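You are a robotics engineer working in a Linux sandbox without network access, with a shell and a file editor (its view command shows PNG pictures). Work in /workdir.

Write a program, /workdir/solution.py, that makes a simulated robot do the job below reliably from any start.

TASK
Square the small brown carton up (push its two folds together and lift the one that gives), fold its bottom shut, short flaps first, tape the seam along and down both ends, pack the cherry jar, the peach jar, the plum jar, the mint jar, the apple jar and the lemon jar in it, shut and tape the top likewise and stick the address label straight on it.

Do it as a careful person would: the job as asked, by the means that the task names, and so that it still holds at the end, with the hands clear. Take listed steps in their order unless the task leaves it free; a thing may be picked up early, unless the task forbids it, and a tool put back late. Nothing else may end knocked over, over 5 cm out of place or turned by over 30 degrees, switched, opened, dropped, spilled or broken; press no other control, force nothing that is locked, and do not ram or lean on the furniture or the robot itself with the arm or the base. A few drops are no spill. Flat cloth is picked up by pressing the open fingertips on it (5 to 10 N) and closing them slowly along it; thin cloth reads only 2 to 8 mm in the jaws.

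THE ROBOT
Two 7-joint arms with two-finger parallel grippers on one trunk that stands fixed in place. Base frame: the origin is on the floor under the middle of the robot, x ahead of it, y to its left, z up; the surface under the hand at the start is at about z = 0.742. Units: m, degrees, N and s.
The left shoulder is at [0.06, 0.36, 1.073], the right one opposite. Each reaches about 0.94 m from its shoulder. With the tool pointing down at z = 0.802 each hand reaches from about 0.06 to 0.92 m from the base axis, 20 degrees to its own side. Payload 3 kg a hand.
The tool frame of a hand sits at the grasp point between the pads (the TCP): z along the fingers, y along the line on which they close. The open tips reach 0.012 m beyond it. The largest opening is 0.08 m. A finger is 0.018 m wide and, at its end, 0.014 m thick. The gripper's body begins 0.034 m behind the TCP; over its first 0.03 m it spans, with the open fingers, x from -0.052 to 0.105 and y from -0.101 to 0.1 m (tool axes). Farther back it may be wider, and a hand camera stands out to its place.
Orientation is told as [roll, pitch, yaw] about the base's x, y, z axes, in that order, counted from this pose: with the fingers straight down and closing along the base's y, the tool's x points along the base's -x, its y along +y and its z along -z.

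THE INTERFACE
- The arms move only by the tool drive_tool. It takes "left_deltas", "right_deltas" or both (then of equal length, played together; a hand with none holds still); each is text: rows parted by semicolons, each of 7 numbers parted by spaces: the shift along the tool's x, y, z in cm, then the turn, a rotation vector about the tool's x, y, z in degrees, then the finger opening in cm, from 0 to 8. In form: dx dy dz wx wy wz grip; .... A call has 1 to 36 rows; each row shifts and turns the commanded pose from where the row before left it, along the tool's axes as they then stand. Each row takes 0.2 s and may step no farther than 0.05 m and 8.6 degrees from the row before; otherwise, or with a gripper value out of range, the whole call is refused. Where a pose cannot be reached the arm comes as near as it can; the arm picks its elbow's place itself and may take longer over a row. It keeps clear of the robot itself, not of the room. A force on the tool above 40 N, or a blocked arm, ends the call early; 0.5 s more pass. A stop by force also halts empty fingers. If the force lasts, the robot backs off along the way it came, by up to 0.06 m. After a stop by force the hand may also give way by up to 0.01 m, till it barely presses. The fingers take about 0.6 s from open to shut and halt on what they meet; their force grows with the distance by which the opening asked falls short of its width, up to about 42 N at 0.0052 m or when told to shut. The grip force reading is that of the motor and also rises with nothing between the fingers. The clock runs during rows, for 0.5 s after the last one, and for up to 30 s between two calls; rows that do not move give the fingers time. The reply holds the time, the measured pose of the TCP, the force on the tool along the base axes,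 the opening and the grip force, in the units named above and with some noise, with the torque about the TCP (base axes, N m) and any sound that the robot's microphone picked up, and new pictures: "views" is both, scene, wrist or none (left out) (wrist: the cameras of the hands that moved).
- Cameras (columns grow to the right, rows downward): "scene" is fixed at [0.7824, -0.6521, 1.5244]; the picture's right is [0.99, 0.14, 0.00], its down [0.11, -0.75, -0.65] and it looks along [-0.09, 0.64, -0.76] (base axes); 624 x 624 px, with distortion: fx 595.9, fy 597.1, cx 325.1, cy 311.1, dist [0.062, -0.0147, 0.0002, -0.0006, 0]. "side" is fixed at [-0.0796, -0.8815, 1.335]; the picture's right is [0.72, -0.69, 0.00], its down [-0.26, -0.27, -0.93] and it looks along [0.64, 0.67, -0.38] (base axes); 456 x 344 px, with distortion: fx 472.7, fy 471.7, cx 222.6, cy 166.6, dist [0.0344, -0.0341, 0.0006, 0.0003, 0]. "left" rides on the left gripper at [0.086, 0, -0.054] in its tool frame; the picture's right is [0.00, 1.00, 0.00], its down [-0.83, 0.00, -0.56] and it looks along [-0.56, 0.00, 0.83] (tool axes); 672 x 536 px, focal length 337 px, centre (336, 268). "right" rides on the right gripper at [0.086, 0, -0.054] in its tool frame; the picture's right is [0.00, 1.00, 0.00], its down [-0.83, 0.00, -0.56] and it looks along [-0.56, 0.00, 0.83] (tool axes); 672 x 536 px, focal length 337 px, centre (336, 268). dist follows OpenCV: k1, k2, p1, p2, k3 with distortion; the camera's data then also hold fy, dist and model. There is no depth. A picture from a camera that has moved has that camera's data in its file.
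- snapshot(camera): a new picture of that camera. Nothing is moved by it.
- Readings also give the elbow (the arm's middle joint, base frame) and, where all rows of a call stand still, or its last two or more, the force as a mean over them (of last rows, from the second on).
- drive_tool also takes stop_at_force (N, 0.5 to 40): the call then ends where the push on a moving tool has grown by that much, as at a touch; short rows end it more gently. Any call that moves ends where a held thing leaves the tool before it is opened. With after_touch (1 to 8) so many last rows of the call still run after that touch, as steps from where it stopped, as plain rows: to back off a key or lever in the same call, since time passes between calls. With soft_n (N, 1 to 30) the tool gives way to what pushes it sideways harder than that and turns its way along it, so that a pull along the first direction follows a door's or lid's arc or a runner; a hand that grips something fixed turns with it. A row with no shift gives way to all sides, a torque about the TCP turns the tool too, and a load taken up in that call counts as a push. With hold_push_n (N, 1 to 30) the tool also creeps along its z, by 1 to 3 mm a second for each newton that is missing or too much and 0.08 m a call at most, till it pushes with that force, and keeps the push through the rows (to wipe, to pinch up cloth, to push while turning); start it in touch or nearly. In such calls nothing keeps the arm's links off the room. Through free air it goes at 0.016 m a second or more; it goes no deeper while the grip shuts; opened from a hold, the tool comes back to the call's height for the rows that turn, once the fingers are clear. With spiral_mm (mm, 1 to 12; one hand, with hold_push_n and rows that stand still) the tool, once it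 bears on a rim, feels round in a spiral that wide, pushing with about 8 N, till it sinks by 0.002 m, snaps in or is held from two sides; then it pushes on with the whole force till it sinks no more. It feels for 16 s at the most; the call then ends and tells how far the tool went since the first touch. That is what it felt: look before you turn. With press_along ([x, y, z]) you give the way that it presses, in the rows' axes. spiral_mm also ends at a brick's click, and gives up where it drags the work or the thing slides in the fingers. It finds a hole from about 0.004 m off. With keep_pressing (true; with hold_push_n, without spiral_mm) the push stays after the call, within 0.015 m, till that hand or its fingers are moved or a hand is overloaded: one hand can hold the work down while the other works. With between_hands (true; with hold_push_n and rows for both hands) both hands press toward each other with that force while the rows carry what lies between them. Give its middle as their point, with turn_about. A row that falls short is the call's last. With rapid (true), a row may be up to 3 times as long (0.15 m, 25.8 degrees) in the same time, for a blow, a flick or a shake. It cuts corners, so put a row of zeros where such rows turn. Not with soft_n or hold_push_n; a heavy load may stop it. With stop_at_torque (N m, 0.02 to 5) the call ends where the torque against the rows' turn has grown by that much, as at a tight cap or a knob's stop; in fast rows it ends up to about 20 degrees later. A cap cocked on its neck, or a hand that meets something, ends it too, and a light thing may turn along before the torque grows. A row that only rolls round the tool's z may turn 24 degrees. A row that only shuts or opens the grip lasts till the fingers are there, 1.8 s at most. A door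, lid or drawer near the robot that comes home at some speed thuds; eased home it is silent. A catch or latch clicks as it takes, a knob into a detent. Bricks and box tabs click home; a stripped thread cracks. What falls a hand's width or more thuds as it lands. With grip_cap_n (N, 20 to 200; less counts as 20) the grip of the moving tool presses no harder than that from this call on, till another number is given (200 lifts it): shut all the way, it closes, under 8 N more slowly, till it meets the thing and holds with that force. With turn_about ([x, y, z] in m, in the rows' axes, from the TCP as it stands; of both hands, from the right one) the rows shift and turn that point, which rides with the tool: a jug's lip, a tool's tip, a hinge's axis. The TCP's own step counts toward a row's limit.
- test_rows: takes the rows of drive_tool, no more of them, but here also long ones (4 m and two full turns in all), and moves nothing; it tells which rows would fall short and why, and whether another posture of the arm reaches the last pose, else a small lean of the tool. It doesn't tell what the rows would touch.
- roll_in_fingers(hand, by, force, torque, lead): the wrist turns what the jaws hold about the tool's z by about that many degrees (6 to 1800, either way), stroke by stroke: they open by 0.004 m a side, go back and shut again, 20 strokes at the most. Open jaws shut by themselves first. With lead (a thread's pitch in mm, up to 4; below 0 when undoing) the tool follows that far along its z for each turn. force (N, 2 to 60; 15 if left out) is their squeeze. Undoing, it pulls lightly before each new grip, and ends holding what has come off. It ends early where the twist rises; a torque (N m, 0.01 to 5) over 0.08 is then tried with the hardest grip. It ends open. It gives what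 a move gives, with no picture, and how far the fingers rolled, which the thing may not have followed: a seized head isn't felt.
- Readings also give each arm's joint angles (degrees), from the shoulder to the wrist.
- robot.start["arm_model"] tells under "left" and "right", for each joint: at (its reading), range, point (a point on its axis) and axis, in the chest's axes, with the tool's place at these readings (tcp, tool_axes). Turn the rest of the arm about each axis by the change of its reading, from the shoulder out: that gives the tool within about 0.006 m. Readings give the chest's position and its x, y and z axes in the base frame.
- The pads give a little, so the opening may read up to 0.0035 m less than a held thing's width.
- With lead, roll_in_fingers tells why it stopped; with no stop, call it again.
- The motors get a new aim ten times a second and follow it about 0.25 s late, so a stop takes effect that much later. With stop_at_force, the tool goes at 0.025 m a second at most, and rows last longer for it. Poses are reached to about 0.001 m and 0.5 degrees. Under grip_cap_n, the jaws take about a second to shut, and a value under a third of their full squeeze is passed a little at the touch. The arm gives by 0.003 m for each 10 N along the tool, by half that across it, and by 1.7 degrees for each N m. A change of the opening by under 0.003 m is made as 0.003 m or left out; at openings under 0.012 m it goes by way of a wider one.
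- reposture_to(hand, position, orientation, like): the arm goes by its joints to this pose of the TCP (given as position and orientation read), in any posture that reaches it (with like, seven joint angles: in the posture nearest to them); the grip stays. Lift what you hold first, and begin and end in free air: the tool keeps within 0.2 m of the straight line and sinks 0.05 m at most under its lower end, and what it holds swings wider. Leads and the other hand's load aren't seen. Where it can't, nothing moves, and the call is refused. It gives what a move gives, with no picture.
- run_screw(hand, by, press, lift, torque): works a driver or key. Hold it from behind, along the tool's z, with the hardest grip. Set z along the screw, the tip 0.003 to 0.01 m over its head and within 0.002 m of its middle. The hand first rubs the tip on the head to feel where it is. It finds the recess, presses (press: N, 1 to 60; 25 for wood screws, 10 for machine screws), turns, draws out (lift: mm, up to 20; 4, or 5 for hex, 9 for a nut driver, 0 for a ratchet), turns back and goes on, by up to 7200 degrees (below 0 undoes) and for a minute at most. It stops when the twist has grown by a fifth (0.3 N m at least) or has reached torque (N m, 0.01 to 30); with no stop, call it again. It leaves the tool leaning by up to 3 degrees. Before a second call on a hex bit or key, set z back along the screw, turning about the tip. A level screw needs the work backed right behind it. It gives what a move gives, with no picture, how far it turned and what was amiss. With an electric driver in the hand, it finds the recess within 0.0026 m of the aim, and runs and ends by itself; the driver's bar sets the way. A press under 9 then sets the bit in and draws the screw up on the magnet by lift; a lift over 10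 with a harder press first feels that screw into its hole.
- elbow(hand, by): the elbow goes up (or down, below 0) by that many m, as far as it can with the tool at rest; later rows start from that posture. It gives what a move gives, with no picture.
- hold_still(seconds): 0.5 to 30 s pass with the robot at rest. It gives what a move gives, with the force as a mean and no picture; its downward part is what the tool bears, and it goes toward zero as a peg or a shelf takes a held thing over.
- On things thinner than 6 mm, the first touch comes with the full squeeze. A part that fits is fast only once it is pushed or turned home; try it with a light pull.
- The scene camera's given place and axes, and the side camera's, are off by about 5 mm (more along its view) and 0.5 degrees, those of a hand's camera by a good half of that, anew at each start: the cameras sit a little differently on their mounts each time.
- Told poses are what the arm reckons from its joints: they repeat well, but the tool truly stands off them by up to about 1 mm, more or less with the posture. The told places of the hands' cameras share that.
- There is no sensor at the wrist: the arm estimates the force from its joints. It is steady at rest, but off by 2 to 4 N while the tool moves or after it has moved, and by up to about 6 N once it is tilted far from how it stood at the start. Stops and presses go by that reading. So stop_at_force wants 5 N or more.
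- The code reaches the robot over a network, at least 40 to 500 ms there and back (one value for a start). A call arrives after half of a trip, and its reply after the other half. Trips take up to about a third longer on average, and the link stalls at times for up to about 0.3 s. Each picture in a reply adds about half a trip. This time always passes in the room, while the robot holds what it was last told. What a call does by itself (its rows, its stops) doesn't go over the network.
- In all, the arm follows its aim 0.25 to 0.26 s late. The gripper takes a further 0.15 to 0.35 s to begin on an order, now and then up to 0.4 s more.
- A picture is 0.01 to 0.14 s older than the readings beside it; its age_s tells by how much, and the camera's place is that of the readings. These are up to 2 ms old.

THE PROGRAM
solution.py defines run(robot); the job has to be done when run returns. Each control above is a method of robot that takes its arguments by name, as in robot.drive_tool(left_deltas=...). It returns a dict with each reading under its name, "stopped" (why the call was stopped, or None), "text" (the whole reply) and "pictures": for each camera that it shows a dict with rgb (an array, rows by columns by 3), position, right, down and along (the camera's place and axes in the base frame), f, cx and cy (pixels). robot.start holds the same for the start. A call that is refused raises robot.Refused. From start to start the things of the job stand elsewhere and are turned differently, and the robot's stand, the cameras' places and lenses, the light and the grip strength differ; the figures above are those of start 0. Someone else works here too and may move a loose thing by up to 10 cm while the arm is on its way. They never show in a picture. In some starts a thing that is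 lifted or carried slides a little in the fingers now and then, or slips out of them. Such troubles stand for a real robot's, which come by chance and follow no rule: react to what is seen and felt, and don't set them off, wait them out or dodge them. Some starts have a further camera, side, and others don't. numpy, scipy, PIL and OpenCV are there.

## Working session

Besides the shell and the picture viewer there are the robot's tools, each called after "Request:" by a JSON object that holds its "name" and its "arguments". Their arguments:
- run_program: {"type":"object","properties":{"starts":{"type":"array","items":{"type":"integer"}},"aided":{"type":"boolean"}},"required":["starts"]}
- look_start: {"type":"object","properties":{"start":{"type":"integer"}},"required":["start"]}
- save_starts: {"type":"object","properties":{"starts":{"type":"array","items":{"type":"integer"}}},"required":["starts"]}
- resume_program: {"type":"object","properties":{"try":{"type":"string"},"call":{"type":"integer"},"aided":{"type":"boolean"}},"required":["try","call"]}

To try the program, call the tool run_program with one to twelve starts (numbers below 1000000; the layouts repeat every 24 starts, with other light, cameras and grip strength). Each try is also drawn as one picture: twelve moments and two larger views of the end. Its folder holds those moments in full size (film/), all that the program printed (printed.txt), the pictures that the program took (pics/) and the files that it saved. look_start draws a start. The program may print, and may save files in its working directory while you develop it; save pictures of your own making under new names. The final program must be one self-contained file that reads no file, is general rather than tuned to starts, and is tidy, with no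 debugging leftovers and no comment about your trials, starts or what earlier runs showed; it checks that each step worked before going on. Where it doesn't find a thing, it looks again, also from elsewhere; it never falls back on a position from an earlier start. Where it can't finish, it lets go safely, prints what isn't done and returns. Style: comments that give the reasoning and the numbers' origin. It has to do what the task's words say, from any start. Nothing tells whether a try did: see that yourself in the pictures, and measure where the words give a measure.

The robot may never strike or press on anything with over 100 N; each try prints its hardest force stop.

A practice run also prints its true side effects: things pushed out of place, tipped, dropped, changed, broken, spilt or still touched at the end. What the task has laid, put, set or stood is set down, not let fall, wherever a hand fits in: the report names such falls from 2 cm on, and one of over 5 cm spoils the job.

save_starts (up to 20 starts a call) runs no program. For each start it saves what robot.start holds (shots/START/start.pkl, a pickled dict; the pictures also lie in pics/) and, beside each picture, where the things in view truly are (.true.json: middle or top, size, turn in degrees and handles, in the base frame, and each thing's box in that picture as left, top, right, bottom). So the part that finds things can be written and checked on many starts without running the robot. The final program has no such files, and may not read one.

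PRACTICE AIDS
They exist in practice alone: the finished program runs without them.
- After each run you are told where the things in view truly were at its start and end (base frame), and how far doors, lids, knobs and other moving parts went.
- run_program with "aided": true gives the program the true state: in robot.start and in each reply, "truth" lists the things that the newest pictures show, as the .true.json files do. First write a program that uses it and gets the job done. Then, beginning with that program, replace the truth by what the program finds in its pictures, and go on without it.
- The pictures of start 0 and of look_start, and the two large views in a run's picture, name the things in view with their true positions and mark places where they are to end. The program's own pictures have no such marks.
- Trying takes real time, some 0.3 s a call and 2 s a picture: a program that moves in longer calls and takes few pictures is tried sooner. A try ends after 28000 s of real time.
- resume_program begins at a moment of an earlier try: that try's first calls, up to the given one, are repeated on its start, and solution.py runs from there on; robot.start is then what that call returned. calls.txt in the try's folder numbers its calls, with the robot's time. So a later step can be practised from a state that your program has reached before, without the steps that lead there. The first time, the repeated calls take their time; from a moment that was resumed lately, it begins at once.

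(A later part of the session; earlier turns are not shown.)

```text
truly, at the start (base frame, m): small brown carton middle [0.635, 0.198, 0.744], turned -80.0 degrees; cherry jar middle [0.614, 0.364, 0.77], turned 38.0 degrees; small brown carton inside top [0.596, 0.191, 0.82], turned -80.0 degrees; peach jar middle [0.7, 0.363, 0.77], turned -178.0 degrees; plum jar middle [0.795, 0.378, 0.77], turned -17.0 degrees; mint jar middle [0.678, -0.116, 0.77], turned -1.0 degrees; apple jar middle [0.596, -0.196, 0.77], turned -48.0 degrees; lemon jar middle [0.893, -0.171, 0.77], turned 74.0 degrees; address label middle [0.744, -0.228, 0.817], turned -95.0 degrees; small brown carton left bottom flap middle [0.551, 0.214, 0.75], turned to 0.0 degrees (shut 90.0, open 0.0); small brown carton front bottom flap middle [0.553, 0.184, 0.744], turned to 0.0 degrees (shut 90.0, open 0.0); small brown carton left wall middle [0.63, 0.228, 0.75], turned to 2.0 degrees (shut 90.0, open 0.0); small brown carton right bottom flap middle [0.587, 0.007, 0.746], turned to -0.0 degrees (shut 90.0, open 0.0); label feeder middle [0.77, -0.23, 0.779], turned -95.0 degrees; small brown carton back bottom flap middle [0.578, 0.036, 0.753], turned to 0.0 degrees (shut 90.0, open 0.0); small brown carton right wall middle [0.666, 0.02, 0.746], turned to 2.0 degrees (shut 90.0, open 0.0)
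truly, at the end (base frame, m): small brown carton middle [0.637, -0.011, 0.789], turned -159.0 degrees; cherry jar middle [0.618, 0.035, 0.773], turned -14.0 degrees; small brown carton inside top [0.61, 0.061, 0.75], turned -159.0 degrees; peach jar middle [0.598, 0.086, 0.773], turned 175.0 degrees; plum jar middle [0.637, 0.123, 0.777], turned -36.0 degrees; mint jar middle [0.659, 0.062, 0.777], turned 43.0 degrees; apple jar middle [0.577, -0.004, 0.777], turned 100.0 degrees; lemon jar middle [0.558, 0.057, 0.777], turned 142.0 degrees; address label middle [0.626, 0.028, 0.837], turned -68.0 degrees; label feeder middle [0.77, -0.23, 0.779], turned -95.0 degrees; small brown carton back wall middle [0.582, 0.133, 0.789], turned to 90.5 degrees (shut 90.0, open 0.0); small brown carton back top flap middle [0.595, 0.097, 0.835], turned to 90.2 degrees (shut 90.0, open 0.0); red tape gun middle [0.798, 0.503, 0.771], turned -4.0 degrees; small brown carton front top flap middle [0.623, 0.025, 0.835], turned to 90.2 degrees (shut 90.0, open 0.0); small brown carton right top flap middle [0.545, 0.037, 0.831], turned to 89.9 degrees (shut 90.0, open 0.0); small brown carton left top flap middle [0.674, 0.085, 0.831], turned to 89.9 degrees (shut 90.0, open 0.0)
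truly, parts that move: small brown carton left bottom flap turns from 90 (shut) to 0 (open) degrees: 0 at the start, 0 to 109.1 on the way, 89.7 at the end; small brown carton front bottom flap turns from 90 (shut) to 0 (open) degrees: 0 at the start, -147.5 to 90.3 on the way, 90 at the end; small brown carton left wall turns from 90 (shut) to 0 (open) degrees: 2 at the start, 2 to 135 on the way, 89.5 at the end; small brown carton right bottom flap turns from 90 (shut) to 0 (open) degrees: -0 at the start, -0 to 110.7 on the way, 89.7 at the end; small brown carton back bottom flap turns from 90 (shut) to 0 (open) degrees: 0 at the start, -149.9 to 90.3 on the way, 90 at the end; small brown carton right wall turns from 90 (shut) to 0 (open) degrees: 2 at the start, 2 to 135 on the way, 89.5 at the end; small brown carton left top flap turns from 90 (shut) to 0 (open) degrees: 0 at the start, -1.2 to 103.8 on the way, 89.9 at the end; small brown carton front top flap turns from 90 (shut) to 0 (open) degrees: 0 at the start, -147.5 to 90.3 on the way, 90.2 at the end

start 159: the program ran to its end; ended at 1027 s after 542 calls; force stops 0; side effects: none; picture: runs/102_start159/film.png
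truly, at the start (base frame, m): small brown carton middle [0.716, 0.075, 0.744], turned -98.0 degrees; cherry jar middle [0.644, 0.244, 0.77], turned -100.0 degrees; small brown carton inside top [0.677, 0.08, 0.82], turned -98.0 degrees; peach jar middle [0.715, 0.25, 0.77], turned -105.0 degrees; plum jar middle [0.807, 0.245, 0.77], turned -125.0 degrees; mint jar middle [0.658, -0.206, 0.77], turned 28.0 degrees; apple jar middle [0.616, -0.326, 0.77], turned 69.0 degrees; lemon jar middle [0.793, -0.223, 0.77], turned -15.0 degrees; address label middle [0.76, -0.345, 0.817], turned -90.0 degrees; small brown carton left bottom flap middle [0.642, 0.116, 0.75], turned to 0.0 degrees (shut 90.0, open 0.0); small brown carton right bottom flap middle [0.611, -0.092, 0.746], turned to -0.0 degrees (shut 90.0, open 0.0); small brown carton right wall middle [0.691, -0.104, 0.746], turned to 2.0 degrees (shut 90.0, open 0.0); small brown carton back bottom flap middle [0.612, -0.062, 0.753], turned to 0.0 degrees (shut 90.0, open 0.0); small brown carton front bottom flap middle [0.633, 0.087, 0.744], turned to 0.0 degrees (shut 90.0, open 0.0); small brown carton back wall middle [0.695, -0.074, 0.753], turned to 178.0 degrees (shut 90.0, open 0.0); small brown carton left wall middle [0.721, 0.104, 0.75], turned to 2.0 degrees (shut 90.0, open 0.0)
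truly, at the end (base frame, m): small brown carton middle [0.638, -0.044, 0.789], turned -160.0 degrees; cherry jar middle [0.62, 0.004, 0.773], turned -59.0 degrees; small brown carton inside top [0.612, 0.028, 0.75], turned -160.0 degrees; peach jar middle [0.601, 0.055, 0.773], turned -128.0 degrees; plum jar middle [0.639, 0.094, 0.777], turned -59.0 degrees; mint jar middle [0.661, 0.033, 0.777], turned 11.0 degrees; apple jar middle [0.581, -0.033, 0.777], turned -81.0 degrees; lemon jar middle [0.559, 0.028, 0.777], turned 115.0 degrees; address label middle [0.625, -0.006, 0.837], turned -70.0 degrees; small brown carton back top flap middle [0.597, 0.063, 0.835], turned to 90.2 degrees (shut 90.0, open 0.0); label feeder middle [0.786, -0.345, 0.779], turned -90.0 degrees; small brown carton back wall middle [0.583, 0.099, 0.789], turned to 90.7 degrees (shut 90.0, open 0.0); small brown carton left top flap middle [0.675, 0.051, 0.831], turned to 89.9 degrees (shut 90.0, open 0.0); small brown carton front top flap middle [0.625, -0.008, 0.835], turned to 90.2 degrees (shut 90.0, open 0.0); small brown carton right top flap middle [0.546, 0.004, 0.831], turned to 89.9 degrees (shut 90.0, open 0.0); red tape gun middle [0.82, 0.411, 0.771], turned 11.0 degrees
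truly, parts that move: small brown carton left bottom flap turns from 90 (shut) to 0 (open) degrees: 0 at the start, 0 to 109.1 on the way, 89.7 at the end; small brown carton right bottom flap turns from 90 (shut) to 0 (open) degrees: -0 at the start, -0 to 109.1 on the way, 89.7 at the end; small brown carton right wall turns from 90 (shut) to 0 (open) degrees: 2 at the start, 2 to 135 on the way, 89.3 at the end; small brown carton back bottom flap turns from 90 (shut) to 0 (open) degrees: 0 at the start, -150.6 to 90.4 on the way, 90 at the end; small brown carton front bottom flap turns from 90 (shut) to 0 (open) degrees: 0 at the start, -147 to 90.3 on the way, 90 at the end; small brown carton back wall turns from 90 (shut) to 0 (open) degrees: 178 at the start, 45 to 178 on the way, 90.7 at the end; small brown carton left wall turns from 90 (shut) to 0 (open) degrees: 2 at the start, 2 to 135 on the way, 89.3 at the end; small brown carton left top flap turns from 90 (shut) to 0 (open) degrees: 0 at the start, -1.2 to 103.5 on the way, 89.9 at the end

start 160: the program ran to its end; ended at 945 s after 529 calls; force stops 0; side effects: none; picture: runs/102_start160/film.png
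truly, at the start (base frame, m): small brown carton middle [0.662, 0.195, 0.744], turned -73.0 degrees; cherry jar middle [0.611, 0.385, 0.77], turned -68.0 degrees; small brown carton inside top [0.624, 0.183, 0.82], turned -73.0 degrees; peach jar middle [0.686, 0.349, 0.77], turned -83.0 degrees; plum jar middle [0.812, 0.409, 0.77], turned -103.0 degrees; mint jar middle [0.704, -0.116, 0.77], turned -131.0 degrees; apple jar middle [0.601, -0.138, 0.77], turned 55.0 degrees; lemon jar middle [0.596, -0.259, 0.77], turned -133.0 degrees; address label middle [0.759, -0.227, 0.817], turned -88.0 degrees; small brown carton left bottom flap middle [0.576, 0.2, 0.75], turned to 0.0 degrees (shut 90.0, open 0.0); small brown carton left wall middle [0.653, 0.224, 0.75], turned to 2.0 degrees (shut 90.0, open 0.0); small brown carton front bottom flap middle [0.582, 0.17, 0.744], turned to 0.0 degrees (shut 90.0, open 0.0); small brown carton left top flap middle [0.729, 0.248, 0.75], turned to 0.0 degrees (shut 90.0, open 0.0); small brown carton front top flap middle [0.742, 0.22, 0.744], turned to 0.0 degrees (shut 90.0, open 0.0); small brown carton right bottom flap middle [0.639, 0.0, 0.746], turned to -0.0 degrees (shut 90.0, open 0.0); small brown carton back bottom flap middle [0.626, 0.027, 0.753], turned to 0.0 degrees (shut 90.0, open 0.0)
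truly, at the end (base frame, m): small brown carton middle [0.649, -0.014, 0.789], turned -158.0 degrees; small brown carton inside top [0.62, 0.057, 0.75], turned -158.0 degrees; peach jar middle [0.607, 0.082, 0.773], turned -103.0 degrees; plum jar middle [0.646, 0.12, 0.777], turned -144.0 degrees; mint jar middle [0.668, 0.059, 0.777], turned -86.0 degrees; apple jar middle [0.592, -0.008, 0.777], turned -169.0 degrees; lemon jar middle [0.566, 0.052, 0.777], turned 59.0 degrees; address label middle [0.634, 0.026, 0.837], turned -68.0 degrees; label feeder middle [0.785, -0.226, 0.779], turned -88.0 degrees; small brown carton back wall middle [0.591, 0.128, 0.789], turned to 90.2 degrees (shut 90.0, open 0.0); small brown carton back top flap middle [0.606, 0.093, 0.835], turned to 90.2 degrees (shut 90.0, open 0.0); red tape gun middle [0.774, 0.524, 0.771], turned -2.0 degrees; small brown carton right top flap middle [0.556, 0.032, 0.831], turned to 89.9 degrees (shut 90.0, open 0.0); small brown carton front top flap middle [0.635, 0.021, 0.835], turned to 90.2 degrees (shut 90.0, open 0.0); small brown carton right wall middle [0.521, 0.017, 0.789], turned to 89.8 degrees (shut 90.0, open 0.0)
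truly, parts that move: small brown carton left bottom flap turns from 90 (shut) to 0 (open) degrees: 0 at the start, 0 to 110.7 on the way, 89.7 at the end; small brown carton left wall turns from 90 (shut) to 0 (open) degrees: 2 at the start, 2 to 135 on the way, 89.8 at the end; small brown carton front bottom flap turns from 90 (shut) to 0 (open) degrees: 0 at the start, -148.1 to 90.3 on the way, 90 at the end; small brown carton left top flap turns from 90 (shut) to 0 (open) degrees: 0 at the start, -1 to 104.2 on the way, 89.9 at the end; small brown carton front top flap turns from 90 (shut) to 0 (open) degrees: 0 at the start, -148.3 to 90.3 on the way, 90.2 at the end; small brown carton right bottom flap turns from 90 (shut) to 0 (open) degrees: -0 at the start, -0 to 110.2 on the way, 89.7 at the end; small brown carton back bottom flap turns from 90 (shut) to 0 (open) degrees: 0 at the start, -150.3 to 90.3 on the way, 90 at the end; small brown carton right wall turns from 90 (shut) to 0 (open) degrees: 2 at the start, 2 to 135 on the way, 89.8 at the end

start 161: the program ran to its end; ended at 1100 s after 533 calls; force stops 0; side effects: none; picture: runs/102_start161/film.png
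truly, at the start (base frame, m): small brown carton middle [0.719, 0.103, 0.744], turned -98.0 degrees; cherry jar middle [0.639, 0.272, 0.77], turned -168.0 degrees; small brown carton inside top [0.679, 0.108, 0.82], turned -98.0 degrees; peach jar middle [0.741, 0.273, 0.77], turned -76.0 degrees; plum jar middle [0.837, 0.29, 0.77], turned -90.0 degrees; mint jar middle [0.673, -0.331, 0.77], turned 56.0 degrees; apple jar middle [0.716, -0.208, 0.77], turned -52.0 degrees; lemon jar middle [0.797, -0.214, 0.77], turned -20.0 degrees; address label middle [0.836, -0.332, 0.817], turned -91.0 degrees; small brown carton left bottom flap middle [0.643, 0.143, 0.75], turned to 0.0 degrees (shut 90.0, open 0.0); small brown carton front bottom flap middle [0.636, 0.114, 0.744], turned to 0.0 degrees (shut 90.0, open 0.0); small brown carton left wall middle [0.723, 0.133, 0.75], turned to 2.0 degrees (shut 90.0, open 0.0); small brown carton right bottom flap middle [0.615, -0.065, 0.746], turned to -0.0 degrees (shut 90.0, open 0.0); small brown carton back bottom flap middle [0.616, -0.035, 0.753], turned to 0.0 degrees (shut 90.0, open 0.0); small brown carton left top flap middle [0.802, 0.122, 0.75], turned to 0.0 degrees (shut 90.0, open 0.0); small brown carton right wall middle [0.695, -0.076, 0.746], turned to 2.0 degrees (shut 90.0, open 0.0)
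truly, at the end (base frame, m): small brown carton middle [0.637, -0.045, 0.789], turned -160.0 degrees; cherry jar middle [0.616, 0.002, 0.773], turned -160.0 degrees; small brown carton inside top [0.611, 0.027, 0.75], turned -160.0 degrees; peach jar middle [0.598, 0.052, 0.773], turned -99.0 degrees; plum jar middle [0.638, 0.089, 0.777], turned -30.0 degrees; mint jar middle [0.661, 0.028, 0.777], turned 73.0 degrees; apple jar middle [0.576, -0.037, 0.777], turned 100.0 degrees; lemon jar middle [0.556, 0.024, 0.777], turned -169.0 degrees; address label middle [0.623, -0.006, 0.837], turned -70.0 degrees; small brown carton back top flap middle [0.597, 0.063, 0.835], turned to 90.1 degrees (shut 90.0, open 0.0); small brown carton back wall middle [0.584, 0.099, 0.789], turned to 90.3 degrees (shut 90.0, open 0.0); small brown carton left top flap middle [0.675, 0.05, 0.831], turned to 89.8 degrees (shut 90.0, open 0.0); small brown carton right top flap middle [0.546, 0.004, 0.831], turned to 89.8 degrees (shut 90.0, open 0.0); small brown carton front top flap middle [0.624, -0.009, 0.835], turned to 90.2 degrees (shut 90.0, open 0.0); red tape gun middle [0.819, 0.427, 0.771], turned 12.0 degrees; small brown carton right wall middle [0.51, -0.009, 0.789], turned to 89.7 degrees (shut 90.0, open 0.0)
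truly, parts that move: small brown carton left bottom flap turns from 90 (shut) to 0 (open) degrees: 0 at the start, 0 to 109.4 on the way, 89.7 at the end; small brown carton front bottom flap turns from 90 (shut) to 0 (open) degrees: 0 at the start, -149.2 to 90.3 on the way, 90 at the end; small brown carton left wall turns from 90 (shut) to 0 (open) degrees: 2 at the start, 2 to 135 on the way, 89.7 at the end; small brown carton right bottom flap turns from 90 (shut) to 0 (open) degrees: -0 at the start, -0 to 110.2 on the way, 89.7 at the end; small brown carton back bottom flap turns from 90 (shut) to 0 (open) degrees: 0 at the start, -149.3 to 90.3 on the way, 90 at the end; small brown carton left top flap turns from 90 (shut) to 0 (open) degrees: 0 at the start, -0.9 to 102.8 on the way, 89.8 at the end; small brown carton right wall turns from 90 (shut) to 0 (open) degrees: 2 at the start, 2 to 135 on the way, 89.7 at the end; small brown carton back wall turns from 90 (shut) to 0 (open) degrees: 178 at the start, 45 to 178 on the way, 90.3 at the end

start 162: the program ran to its end; ended at 977 s after 540 calls; force stops 0; side effects: none; picture: runs/102_start162/film.png
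truly, at the start (base frame, m): cherry jar middle [0.604, 0.365, 0.77], turned 150.0 degrees; small brown carton inside top [0.67, 0.195, 0.82], turned -90.0 degrees; peach jar middle [0.727, 0.365, 0.77], turned -98.0 degrees; plum jar middle [0.809, 0.365, 0.77], turned -91.0 degrees; mint jar middle [0.887, -0.178, 0.77], turned 158.0 degrees; apple jar middle [0.645, -0.244, 0.77], turned 108.0 degrees; lemon jar middle [0.569, -0.163, 0.77], turned 123.0 degrees; address label middle [0.76, -0.245, 0.817], turned -90.0 degrees; small brown carton left bottom flap middle [0.63, 0.225, 0.75], turned to 0.0 degrees (shut 90.0, open 0.0); small brown carton right bottom flap middle [0.63, 0.015, 0.746], turned to -0.0 degrees (shut 90.0, open 0.0); small brown carton front bottom flap middle [0.626, 0.195, 0.744], turned to 0.0 degrees (shut 90.0, open 0.0); small brown carton back bottom flap middle [0.626, 0.045, 0.753], turned to 0.0 degrees (shut 90.0, open 0.0); small brown carton right wall middle [0.71, 0.014, 0.746], turned to 2.0 degrees (shut 90.0, open 0.0); small brown carton back wall middle [0.71, 0.045, 0.753], turned to 178.0 degrees (shut 90.0, open 0.0); small brown carton left wall middle [0.71, 0.225, 0.75], turned to 2.0 degrees (shut 90.0, open 0.0); label feeder middle [0.786, -0.245, 0.779], turned -90.0 degrees
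truly, at the end (base frame, m): small brown carton middle [0.645, -0.034, 0.789], turned -160.0 degrees; cherry jar middle [0.624, 0.011, 0.773], turned 52.0 degrees; small brown carton inside top [0.619, 0.038, 0.75], turned -160.0 degrees; peach jar middle [0.606, 0.061, 0.773], turned -136.0 degrees; mint jar middle [0.666, 0.039, 0.777], turned 8.0 degrees; apple jar middle [0.585, -0.027, 0.777], turned -59.0 degrees; lemon jar middle [0.564, 0.034, 0.777], turned -58.0 degrees; address label middle [0.629, 0.007, 0.837], turned -70.0 degrees; label feeder middle [0.786, -0.245, 0.779], turned -90.0 degrees; red tape gun middle [0.762, 0.497, 0.771], turned 9.0 degrees; small brown carton back wall middle [0.59, 0.109, 0.789], turned to 91.2 degrees (shut 90.0, open 0.0); small brown carton back top flap middle [0.603, 0.073, 0.835], turned to 90.2 degrees (shut 90.0, open 0.0); small brown carton right top flap middle [0.553, 0.015, 0.831], turned to 89.9 degrees (shut 90.0, open 0.0); small brown carton front top flap middle [0.632, 0.001, 0.835], turned to 90.2 degrees (shut 90.0, open 0.0); small brown carton right wall middle [0.517, 0.001, 0.789], turned to 88.8 degrees (shut 90.0, open 0.0)
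truly, parts that move: small brown carton left bottom flap turns from 90 (shut) to 0 (open) degrees: 0 at the start, 0 to 109.1 on the way, 89.7 at the end; small brown carton right bottom flap turns from 90 (shut) to 0 (open) degrees: -0 at the start, -0 to 110.7 on the way, 89.7 at the end; small brown carton front bottom flap turns from 90 (shut) to 0 (open) degrees: 0 at the start, -149 to 90.3 on the way, 90 at the end; small brown carton back bottom flap turns from 90 (shut) to 0 (open) degrees: 0 at the start, -148.7 to 90.3 on the way, 90 at the end; small brown carton right wall turns from 90 (shut) to 0 (open) degrees: 2 at the start, 2 to 135 on the way, 88.8 at the end; small brown carton back wall turns from 90 (shut) to 0 (open) degrees: 178 at the start, 45 to 178 on the way, 91.2 at the end; small brown carton left wall turns from 90 (shut) to 0 (open) degrees: 2 at the start, 2 to 135 on the way, 88.8 at the end; small brown carton left top flap turns from 90 (shut) to 0 (open) degrees: 0 at the start, -1.2 to 103.4 on the way, 89.9 at the end

start 163: the program ran to its end; ended at 1162 s after 560 calls; force stops 0; side effects: none; picture: runs/102_start163/film.png
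truly, at the start (base frame, m): small brown carton middle [0.659, 0.08, 0.744], turned -93.0 degrees; cherry jar middle [0.656, 0.254, 0.77], turned 75.0 degrees; small brown carton inside top [0.62, 0.082, 0.82], turned -93.0 degrees; peach jar middle [0.755, 0.27, 0.77], turned -137.0 degrees; plum jar middle [0.895, 0.249, 0.77], turned 172.0 degrees; mint jar middle [0.591, -0.202, 0.77], turned -74.0 degrees; apple jar middle [0.689, -0.2, 0.77], turned 47.0 degrees; lemon jar middle [0.779, -0.286, 0.77], turned -161.0 degrees; address label middle [0.893, -0.333, 0.817], turned -64.0 degrees; small brown carton right bottom flap middle [0.569, -0.095, 0.746], turned to -0.0 degrees (shut 90.0, open 0.0); small brown carton right wall middle [0.649, -0.1, 0.746], turned to 2.0 degrees (shut 90.0, open 0.0); small brown carton back bottom flap middle [0.567, -0.065, 0.753], turned to 0.0 degrees (shut 90.0, open 0.0); small brown carton back wall middle [0.651, -0.07, 0.753], turned to 178.0 degrees (shut 90.0, open 0.0); small brown carton right top flap middle [0.729, -0.104, 0.746], turned to -0.0 degrees (shut 90.0, open 0.0); small brown carton left bottom flap middle [0.581, 0.115, 0.75], turned to 0.0 degrees (shut 90.0, open 0.0); small brown carton back top flap middle [0.734, -0.074, 0.753], turned to 0.0 degrees (shut 90.0, open 0.0)
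truly, at the end (base frame, m): small brown carton middle [0.62, -0.054, 0.789], turned -165.0 degrees; cherry jar middle [0.607, -0.004, 0.773], turned 89.0 degrees; small brown carton inside top [0.599, 0.02, 0.75], turned -165.0 degrees; peach jar middle [0.592, 0.048, 0.773], turned -127.0 degrees; plum jar middle [0.634, 0.083, 0.777], turned -119.0 degrees; mint jar middle [0.653, 0.02, 0.777], turned -112.0 degrees; apple jar middle [0.565, -0.039, 0.777], turned -172.0 degrees; lemon jar middle [0.548, 0.024, 0.777], turned 29.0 degrees; address label middle [0.609, -0.011, 0.837], turned -74.0 degrees; small brown carton back top flap middle [0.589, 0.057, 0.835], turned to 90.1 degrees (shut 90.0, open 0.0); small brown carton back wall middle [0.579, 0.094, 0.789], turned to 90.1 degrees (shut 90.0, open 0.0); small brown carton front top flap middle [0.61, -0.017, 0.835], turned to 90.2 degrees (shut 90.0, open 0.0); red tape gun middle [0.8, 0.427, 0.771], turned -11.0 degrees; small brown carton left top flap middle [0.666, 0.038, 0.831], turned to 89.8 degrees (shut 90.0, open 0.0); small brown carton right top flap middle [0.533, 0.002, 0.831], turned to 89.8 degrees (shut 90.0, open 0.0)
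truly, parts that move: small brown carton right bottom flap turns from 90 (shut) to 0 (open) degrees: -0 at the start, -0 to 108.8 on the way, 89.7 at the end; small brown carton right wall turns from 90 (shut) to 0 (open) degrees: 2 at the start, 2 to 135 on the way, 89.9 at the end; small brown carton back bottom flap turns from 90 (shut) to 0 (open) degrees: 0 at the start, -150.1 to 90.3 on the way, 90 at the end; small brown carton back wall turns from 90 (shut) to 0 (open) degrees: 178 at the start, 45 to 178 on the way, 90.1 at the end; small brown carton right top flap turns from 90 (shut) to 0 (open) degrees: -0 at the start, -0 to 103.4 on the way, 89.8 at the end; small brown carton left bottom flap turns from 90 (shut) to 0 (open) degrees: 0 at the start, 0 to 109.7 on the way, 89.7 at the end; small brown carton back top flap turns from 90 (shut) to 0 (open) degrees: 0 at the start, -149.1 to 90.3 on the way, 90.1 at the end; small brown carton left wall turns from 90 (shut) to 0 (open) degrees: 2 at the start, 2 to 135 on the way, 89.9 at the end
```

```bash
cd /workdir; ./L -s 102 "TROUBLE|CRASH|END"; grep -h "STOP" runs/102_*/log.txt | cut -c1-40,130-260 | head -30
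```

```text
# 102_start147
== END OK t 953
# 102_start151
== END OK t 972
# 102_start153
== END OK t 1100
# 102_start155
== END OK t 1069
# 102_start156
== TROUBLE right hand out of reach, approached as far as the arm can: row 4 (row 4: the arm is stretched; short by 0.002  ['square_up:1309', 'clear_the_table:1150', 'carry:1160', 'set_aside:1280', 'take_jar:1250', 'swing_to:1237',
# 102_start157
== END OK t 1014
# 102_start158
== END OK t 932
# 102_start159
== END OK t 1027
# 102_start160
== END OK t 945
# 102_start161
== END OK t 1100
# 102_start162
== END OK t 976
# 102_start163
== END OK t 1161
54 take_jar:1261  |l 0.722,0.244,0.811 l held thing left the tool; the commanded pose is now the measured one
55 take_jar:1265  |l 0.721,0.244,0.810 lthe force on the tool passed its limit at 40 N (the readings are from after the stop); the commanded pose is now the measured one
37 set_down:1293  |r 0.622,-0.194,0.880 : the held thing left the tool; the commanded pose is now the measured one
```

```bash
cd /workdir; tail -14 runs/102_start156/log.txt | cut -c1-330; echo; grep -n -B6 -A14 "^54 " runs/102_start147/log.txt | cut -c1-250
```

```text
  JARS app -0.8,-0.3
66 take_jar:1257  |r 0.905,-0.151,0.807 lag -0.0,0.2,4.8 F -1,-1,8 g64.3/0 q22,73,-14,52,-27,24,60 
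67 take_jar:1258  |r 0.905,-0.152,0.802 lag -0.4,-0.3,0.4 F 1,-1,1 g0.0/25 q22,74,-13,52,-27,24,60 
68 take_jar:1265  |r 0.905,-0.151,0.803 lag -0.4,0.3,1.1 F 1,0,3 g64.3/0 q22,74,-13,52,-27,24,60 
69 take_jar:1267  |r 0.905,-0.151,0.852 lag -0.5,0.3,-0.4 F 2,-1,2 g64.6/0 q22,67,-13,58,-27,25,58 
70 take_jar:1270  |r 0.904,-0.151,0.932 lag -0.8,-0.0,0.3 F 1,-0,1 g64.6/0 q22,58,-11,62,-26,29,54 
71 swing_to:1237  |r 0.904,-0.151,0.933 lag -0.8,-0.1,0.6 F -1,-1,2 g64.6/0 q16,59,-1,58,-20,36,37 
72 take_jar:1251  |r 0.904,-0.151,0.858 lag -0.7,0.2,-0.1 F 0,-0,-0 g64.6/0 q16,66,-2,55,-21,31,40 
  JARS app -1.2,0.8
74 take_jar:1270  |r 0.905,-0.151,0.932 lag -0.5,0.3,0.1 F 1,-1,2 g64.6/0 q16,59,-1,58,-20,36,37 
75 swing_to:1237  |r 0.905,-0.158,0.933 lag -17.8,48.6,0.6 F 0,-1,3 g64.6/0 q15,74,2,26,-15,62,9 right hand out of reach, approached as far as the arm can: row 4 (row 4: the arm is stretched; short by 0.002 m and 7.0 degrees) 
== TROUBLE right hand out of reach, approached as far as the arm can: row 4 (row 4: the arm is stretched; short by 0.002  ['square_up:1309', 'clear_the_table:1150', 'carry:1160', 'set_aside:1280', 'take_jar:1250', 'swing_to:1237', 'go:606', 'together:630', 'note:603']
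    TRUTH box 0.6925 0.0810 0.7480 psi 72.0 age 16 ctn [0.716, 0.153, 0.744] y-108.0 t0 riwa 2 bawa 178 rito -0 bato 0 frto 0
    cherr 0.606,0.359,0.770 peach 0.590,0.272,0.770 plum  0.589,0.433,0.770 mint  0.591,-0.257,0.770 apple 0.924,-0.207,0.770 lemon 0.654,-0.233,0.770 addre 0.741,-0.209,0.817 y-93.0 t0 red t 0.711,0.485,0.771 y16.0 t0

52-48 take_jar:1242  |l 0.520,0.373,1.070 lag 0.0,-0.1,-0.1 F -2,2,0 g64.0/0 q-2,-15,0,135,0,60,-2 
53-49 swing_to:1237  |l 0.722,0.244,0.933 lag 0.4,-0.0,1.2 F -0,2,2 g64.0/0 q5,30,5,98,-3,53,2 
54-50 take_jar:1251  |l 0.722,0.244,0.858 lag 0.0,-0.0,-0.0 F -0,0,0 g64.0/0 q6,36,5,99,-4,45,2 
55-  JARS pea -0.4,0.9
56-52 take_jar:1257  |l 0.722,0.244,0.789 lag 0.1,-0.2,-0.5 F -2,-0,2 g64.0/0 q6,44,4,97,-4,39,3 
57-53 take_jar:1258  |l 0.722,0.244,0.790 lag 0.1,-0.2,-0.4 F -1,-0,2 g45.8/29 q6,44,4,97,-4,39,3 
58:54 take_jar:1261  |l 0.722,0.244,0.811 lag 0.5,0.3,0.7 F -2,1,3 g35.9/0 q6,42,4,98,-4,41,3 STOP stopped in row 4 (left hand): the held thing left the tool; the commanded pose is now the measured one
59-55 take_jar:1265  |l 0.721,0.244,0.810 lag -0.8,-0.5,-0.4 F -1,0,2 g63.8/0 q6,42,4,98,-4,41,3 STOP stopped in row 1 (left hand): the force on the tool passed its limit at 40 N (the readings are from after the stop); the commanded pose is now the m
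60-56 take_jar:1270  |l 0.721,0.244,0.931 lag 0.1,0.3,-0.5 F -0,2,-0 g63.8/0 q6,30,5,98,-3,52,2 
61-57 swing_to:1237  |l 0.722,0.243,0.932 lag 0.3,-0.4,0.4 F 0,1,1 g63.8/0 q6,32,5,93,-3,59,2 
62-58 take_jar:1251  |l 0.722,0.244,0.858 lag 0.5,0.6,0.1 F 0,0,2 g63.8/0 q6,38,5,94,-4,51,2 
63-  JARS pea -0.8,0.8
64-60 take_jar:1270  |l 0.722,0.244,0.932 lag -0.1,0.1,0.1 F 0,1,0 g63.8/0 q6,32,5,93,-3,59,2 
65-61 swing_to:1237  |l 0.722,0.222,0.932 lag -0.1,-0.4,-0.1 F -1,1,1 g63.8/0 q7,33,6,92,-3,59,2 
66-62 take_jar:1251  |l 0.723,0.224,0.858 lag 0.4,0.9,-0.2 F -2,1,2 g63.8/0 q7,39,5,93,-4,52,2 
67-  JARS pea -0.4,0.7
68-64 take_jar:1257  |l 0.723,0.223,0.790 lag -0.1,0.4,0.1 F -0,1,2 g63.8/0 q8,46,5,92,-4,46,2 
69-65 take_jar:1258  |l 0.722,0.223,0.790 lag -0.2,0.3,0.1 F -0,1,2 g45.4/29 q8,46,5,92,-4,46,3 
70-66 take_jar:1261  |l 0.723,0.222,0.810 lag -0.0,-0.3,-0.4 F -1,0,-1 g45.4/29 q8,44,5,92,-4,48,2 
71-67 set_down:1293  |l 0.722,0.223,0.880 lag -0.4,0.4,0.1 F -1,2,-0 g45.4/29 q7,37,5,93,-4,54,2 
72-68 swing_to:1237  |l 0.589,0.371,0.880 lag -0.4,0.1,0.1 F -1,0,0 g45.4/29 q3,15,-5,129,6,39,33 
```

```bash
cd /workdir; ls; wc -l src/*.py; cat mk
```

```text
C
D
L
__pycache__
crop.py
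devtail.py
ed.py
exp.py
exp_fall.py
exp_fall2.py
exp_shove.py
exp_shove2.py
fake.py
final_085.py
final_089.py
final_098.py
fk
kin.py
lg
lib0.py
lib1.py
lib2.py
log.txt
mk
mont.py
mv.py
pics
plan.py
pre.py
rp
runs
shots
sim.py
solution.py
src
src_083
src_098
start0
su.py
t1.py
t2.py
tr.py
v
vdev.py
vt.py
   107 src/a_base.py
   386 src/b_see.py
   206 src/c_arms.py
   116 src/d_room.py
   141 src/e_poses.py
   958 src/f_job.py
  1914 total
#!/usr/bin/env python3
"""mk final | mk LAST [folder:step ...]   env: TRACE, LETGO, EXP=file"""
import sys,glob,pickle,os
src=''.join(open(f).read() for f in sorted(glob.glob('/workdir/src/*.py')))
if sys.argv[1]!='final':
    res=[(a.split(':')[0],int(a.split(':')[1])) for a in sys.argv[2:]]; E=os.environ
    src+=open('/workdir/devtail.py').read()+f'\nLAST={int(sys.argv[1])}\nRESUME={res}\nLET_GO={bool(E.get("LETGO"))}\nTRACE={E.get("TRACE","")!r}\nEXP={open(E["EXP"]).read() if "EXP" in E else ""!r}\n'
    for r in res: print(r,'resume call',pickle.load(open('/workdir/runs/%s/ck%d.pkl'%r,'rb'))['n'])
compile(src,'solution.py','exec'); open('/workdir/solution.py','w').write(src)
```

```bash
cd /workdir; cat src/c_arms.py
```

```text
# ---------------------------------------------------------------- moving

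SHOULDER = {"left": vec(0.06, 0.36, 1.073), "right": vec(0.06, -0.36, 1.073)}
CREEP = 0.002  # a row's step onto something stiff: a touch at 3 cm/s already jolts the arm with 40 N


class Pose:
    """Where a hand is to be: the TCP's place, the tool's axes and the finger opening."""

    def __init__(self, place, axes, grip):
        self.place, self.axes, self.grip = np.array(place, float), axes, grip

    def __add__(self, shift):
        return Pose(self.place + shift, self.axes, self.grip)

    def __sub__(self, shift):
        return self + -shift

    def opened(self, grip):
        return Pose(self.place, self.axes, grip)

    def raised_to(self, z):
        return self + Z * max(z - self.place[2], 0)

    def turned(self, rotation, pivot):
        return Pose(pivot + rotation @ (self.place - pivot), rotation @ self.axes, self.grip)

    def world(self, points):
        return self.place + points @ self.axes.T


def point_at(place, point, axes, grip):
    """The pose that brings a point which rides with the tool to a place."""
    return Pose(place - axes @ point, axes, grip)


def touching(place, normal, axes, grip):
    """The pose in which the fingertips' nearest corners just touch a plane at a place."""
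    half = grip / 200
    corners = box_corners((-0.009, 0.009), (-half - 0.014, -half, half, half + 0.014), (TIP,)) @ axes.T
    heights = corners @ normal
    nearest = np.average(corners, 0, np.exp((heights.min() - heights) / 0.002))
    return Pose(place - nearest - normal * (heights.min() - nearest @ normal), axes, grip)


def hand_parts(grip):
    """The hand as convex parts in tool axes, from the robot's description and its pictures."""
    xs, half = (-0.009, 0.009), grip / 200
    finger = np.vstack([box_corners(xs, (half, half + 0.014), (TIP, 0)),
                        box_corners(xs, (half, half + 0.013, half + 0.026), (-0.02, -0.034))])
    boxes = [((-0.031, 0.031), (-0.05, 0.05), (-0.1, -0.034)), ((-0.022, 0.022), (-0.101, 0.101), (-0.1, -0.034)),
             ((-0.052, -0.028), (-0.016, 0.016), (-0.077, -0.04)),   # a lump opposite the camera
             ((0.079, 0.105), (-0.013, 0.013), (-0.075, -0.049)),    # the camera
             ((0.03, 0.08), (-0.01, 0.01), (-0.085, -0.07)),         # its bracket
             ((-0.045, 0.045), (-0.045, 0.045), (-0.25, -0.1))]      # the wrist
    return [finger, finger * (1, -1, 1)] + [
        box_corners(*(np.linspace(low, high, int((high - low) / 0.02) + 2) for low, high in box)) for box in boxes]


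def wrist_of(hand, pose):
    """By the arm's model the wrist lies 0.21 m behind the TCP and 0.088 m aside, toward the shoulder."""
    aside = ((SHOULDER[hand] - pose.place) @ pose.axes)[:2]
    return pose.world(np.append(0.088 * aside / norm(aside), -0.21))


def spare_reach(hand, pose):
    return 0.719 - norm(wrist_of(hand, pose) - SHOULDER[hand])  # the model's arm is that long when stretched


def bearing(hand, place):
    away = place - SHOULDER[hand]
    return np.degrees(np.arctan2(away[1], away[0]))


def yaw_of(hand, pose):
    """The yaw of a hand that points about down, within the turn that its last joint allows (-209 to 119)."""
    yaw, middle = np.degrees(np.arctan2(-pose.axes[0, 1], pose.axes[1, 1])), bearing(hand, pose.place) - 45 * SIDE[hand]
    return middle + (yaw - middle + 180) % 360 - 180


class Arms:
    """Drives the hands through poses. Rows chain from the aim, not from the reading, so a push is kept up."""

    def __init__(self, robot):
        self.robot, self.reply = robot, robot.start
        self.aim = {hand: self.reading(hand) for hand in HANDS}
        self.mounts = {hand: np.zeros(6) for hand in HANDS}
        self.sounds = ""

    def reading(self, hand):
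        axes = Rotation.from_euler("xyz", self.reply[hand + "_orientation"], degrees=True).as_matrix() @ DOWN
        return Pose(self.reply[hand + "_position"], axes, min(100 * self.opening(hand), 8))

    def opening(self, hand):
        return max(self.reply[hand + "_opening"], 0)

    def lag(self, hand, point=np.zeros(3)):
        """How far a point of the tool stays from its aim: about 0.5 mm for each newton."""
        return self.reading(hand).world(point) - self.aim[hand].world(point)

    def note(self, reply, hands, expected_stop=False):
        self.reply = reply
        self.sounds += " ".join(line for line in reply["text"].split("\n") if "heard" in line)
        failed = reply["stopped"] or next((line for line in reply["text"].split("\n") if "short by" in line), None)
        for hand in HANDS if reply["stopped"] else hands if failed else ():  # a stop also drops the other hand's aim
            self.aim[hand] = self.reading(hand).opened(self.aim[hand].grip)
        if failed and not (expected_stop and reply["stopped"]):
            raise (Slipped if "left the tool" in failed else Jolted if "force" in failed else Trouble)(failed)

    def go(self, hand, *poses, **options):
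        self.together({hand: poses}, **options)

    def both(self, poses_of, **options):
        self.together({hand: poses_of(hand) for hand in HANDS}, **options)

    def together(self, ways, step=0.04, swing=8.0, wait=0, **options):
        """Straight from pose to pose, at most step and swing a row, then wait rows at rest."""
        stops = {hand: [self.aim[hand]] for hand in ways}
        for goals in zip(*ways.values()):
            legs = [(hand, stops[hand][-1], goal) for hand, goal in zip(ways, goals)]
            turns = [Rotation.from_matrix(start.axes.T @ goal.axes) for _, start, goal in legs]
            count = max(1, *(norm(goal.place - start.place) / step for _, start, goal in legs),
                        *(np.degrees(rotation.magnitude()) / swing for rotation in turns))
            for share in np.linspace(0, 1, int(np.ceil(count - 1e-6)) + 1)[1:]:
                for (hand, start, goal), rotation in zip(legs, turns):
                    axes = start.axes @ Rotation.from_rotvec(rotation.as_rotvec() * share).as_matrix()
                    stops[hand].append(Pose(start.place + (goal.place - start.place) * share, axes, goal.grip))
        stops = {hand: poses + poses[-1:] * wait for hand, poses in stops.items()}
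        for first in range(0, len(next(iter(stops.values()))) - 1, 36):
            rows = {}
            for hand, poses in stops.items():
                part = poses[first:first + 37]
                rows[hand + "_deltas"] = "; ".join(map(self.row, part, part[1:]))
                self.aim[hand] = part[-1]
            self.note(self.robot.drive_tool(**rows, **options), ways, "stop_at_force" in options)
            if self.reply["stopped"]:
                break

    @staticmethod
    def row(start, goal):
        rotation = Rotation.from_matrix(start.axes.T @ goal.axes).as_rotvec(degrees=True)
        shift = 100 * (goal.place - start.place) @ start.axes
        return " ".join(f"{value:.4f}" for value in (*shift, *rotation, goal.grip))

    def shift(self, hand, by, **options):
        self.go(hand, self.aim[hand] + by, **options)

    def creep(self, hand, *poses, **options):
        """Slowly onto something stiff. If the touch stops the arms even so, both take up their aims once more."""
        holding = self.aim[other(hand)]
        try:
            self.go(hand, *poses, step=CREEP, wait=2, **options)
        except Jolted:
            self.go(other(hand), holding, step=CREEP)
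            self.go(hand, *poses, step=CREEP / 2, wait=2, **options)

    def press(self, hand, direction, lag, point=np.zeros(3)):
        """Moves on till a point of the tool lags by that much. Returns the way to the touch and the aim's whole way."""
        free, width, gone, behind, touches = self.lag(hand, point), self.opening(hand), 0, 0, []
        while behind < lag - 0.0004 and len(touches) < 4:  # what gives way to four pushes would only slide off
            if gone > 0.03:
                raise Trouble("nothing is felt where the carton should be")
            gone += lag - behind
            self.creep(hand, self.aim[hand] + direction * (lag - behind))
            behind = (free - self.lag(hand, point)) @ direction
            if self.aim[hand].grip == 0 and self.opening(hand) > width + 0.0002:
                behind = lag  # what the fingers hold begins to turn in them and so takes no more
            touches += [gone - behind] * int(behind > 0.0018)  # less may be the joints' friction
        return touches[0], gone

    def set_grip(self, hand, grip, **options):
        self.creep(hand, self.aim[hand].opened(grip), **options)

    def make_fists(self):
        """A row that only shuts the fingers lasts till they are there. Under a cap they would be slow."""
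        self.both(lambda hand: [self.aim[hand].opened(0)], wait=1, grip_cap_n=200)

    def repose(self, hand, pose, like=None):
        """Through free air by the joints, into the posture nearest to like; else elbow up."""
        if like is None:
            heading = -SIDE[hand] * bearing(hand, pose.place)
            like = (heading, 15, 0, 115, 0, 52, heading + SIDE[hand] * yaw_of(hand, pose))
        orientation = Rotation.from_matrix(pose.axes @ DOWN).as_euler("xyz", degrees=True)
        self.note(self.robot.reposture_to(hand=hand, position=pose.place.tolist(), orientation=orientation.tolist(),
                                          like=[float(angle) for angle in like]), [hand])
        self.aim[hand] = pose.opened(self.aim[hand].grip)

    def view(self, hand, picture):
        """A picture with both hands and the other forearm blanked out."""
        margin, hiding = box_corners(*[(-0.004, 0.004)] * 3), []
        for each in HANDS:
            pose = self.reading(each)
            parts = hand_parts(pose.grip)[:5 if each == hand else None]  # the rest lies behind its own camera
            hiding += [pose.world((part[:, None] + margin).reshape(-1, 3)) for part in parts]
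            if each != hand:
                joints = (pose.world(-0.21 * Z), self.reply[each + "_elbow"])
                hiding.append(np.vstack([joint + box_corners(*[(-0.07, 0.07)] * 3) for joint in joints]))
        return View(hand, picture, hiding, self.mounts[hand])

    def picture(self, hand):
        return self.robot.snapshot(camera=hand)["pictures"][hand]

    def look(self, *hands):
        return [self.view(hand, self.picture(hand)) for hand in hands]
```

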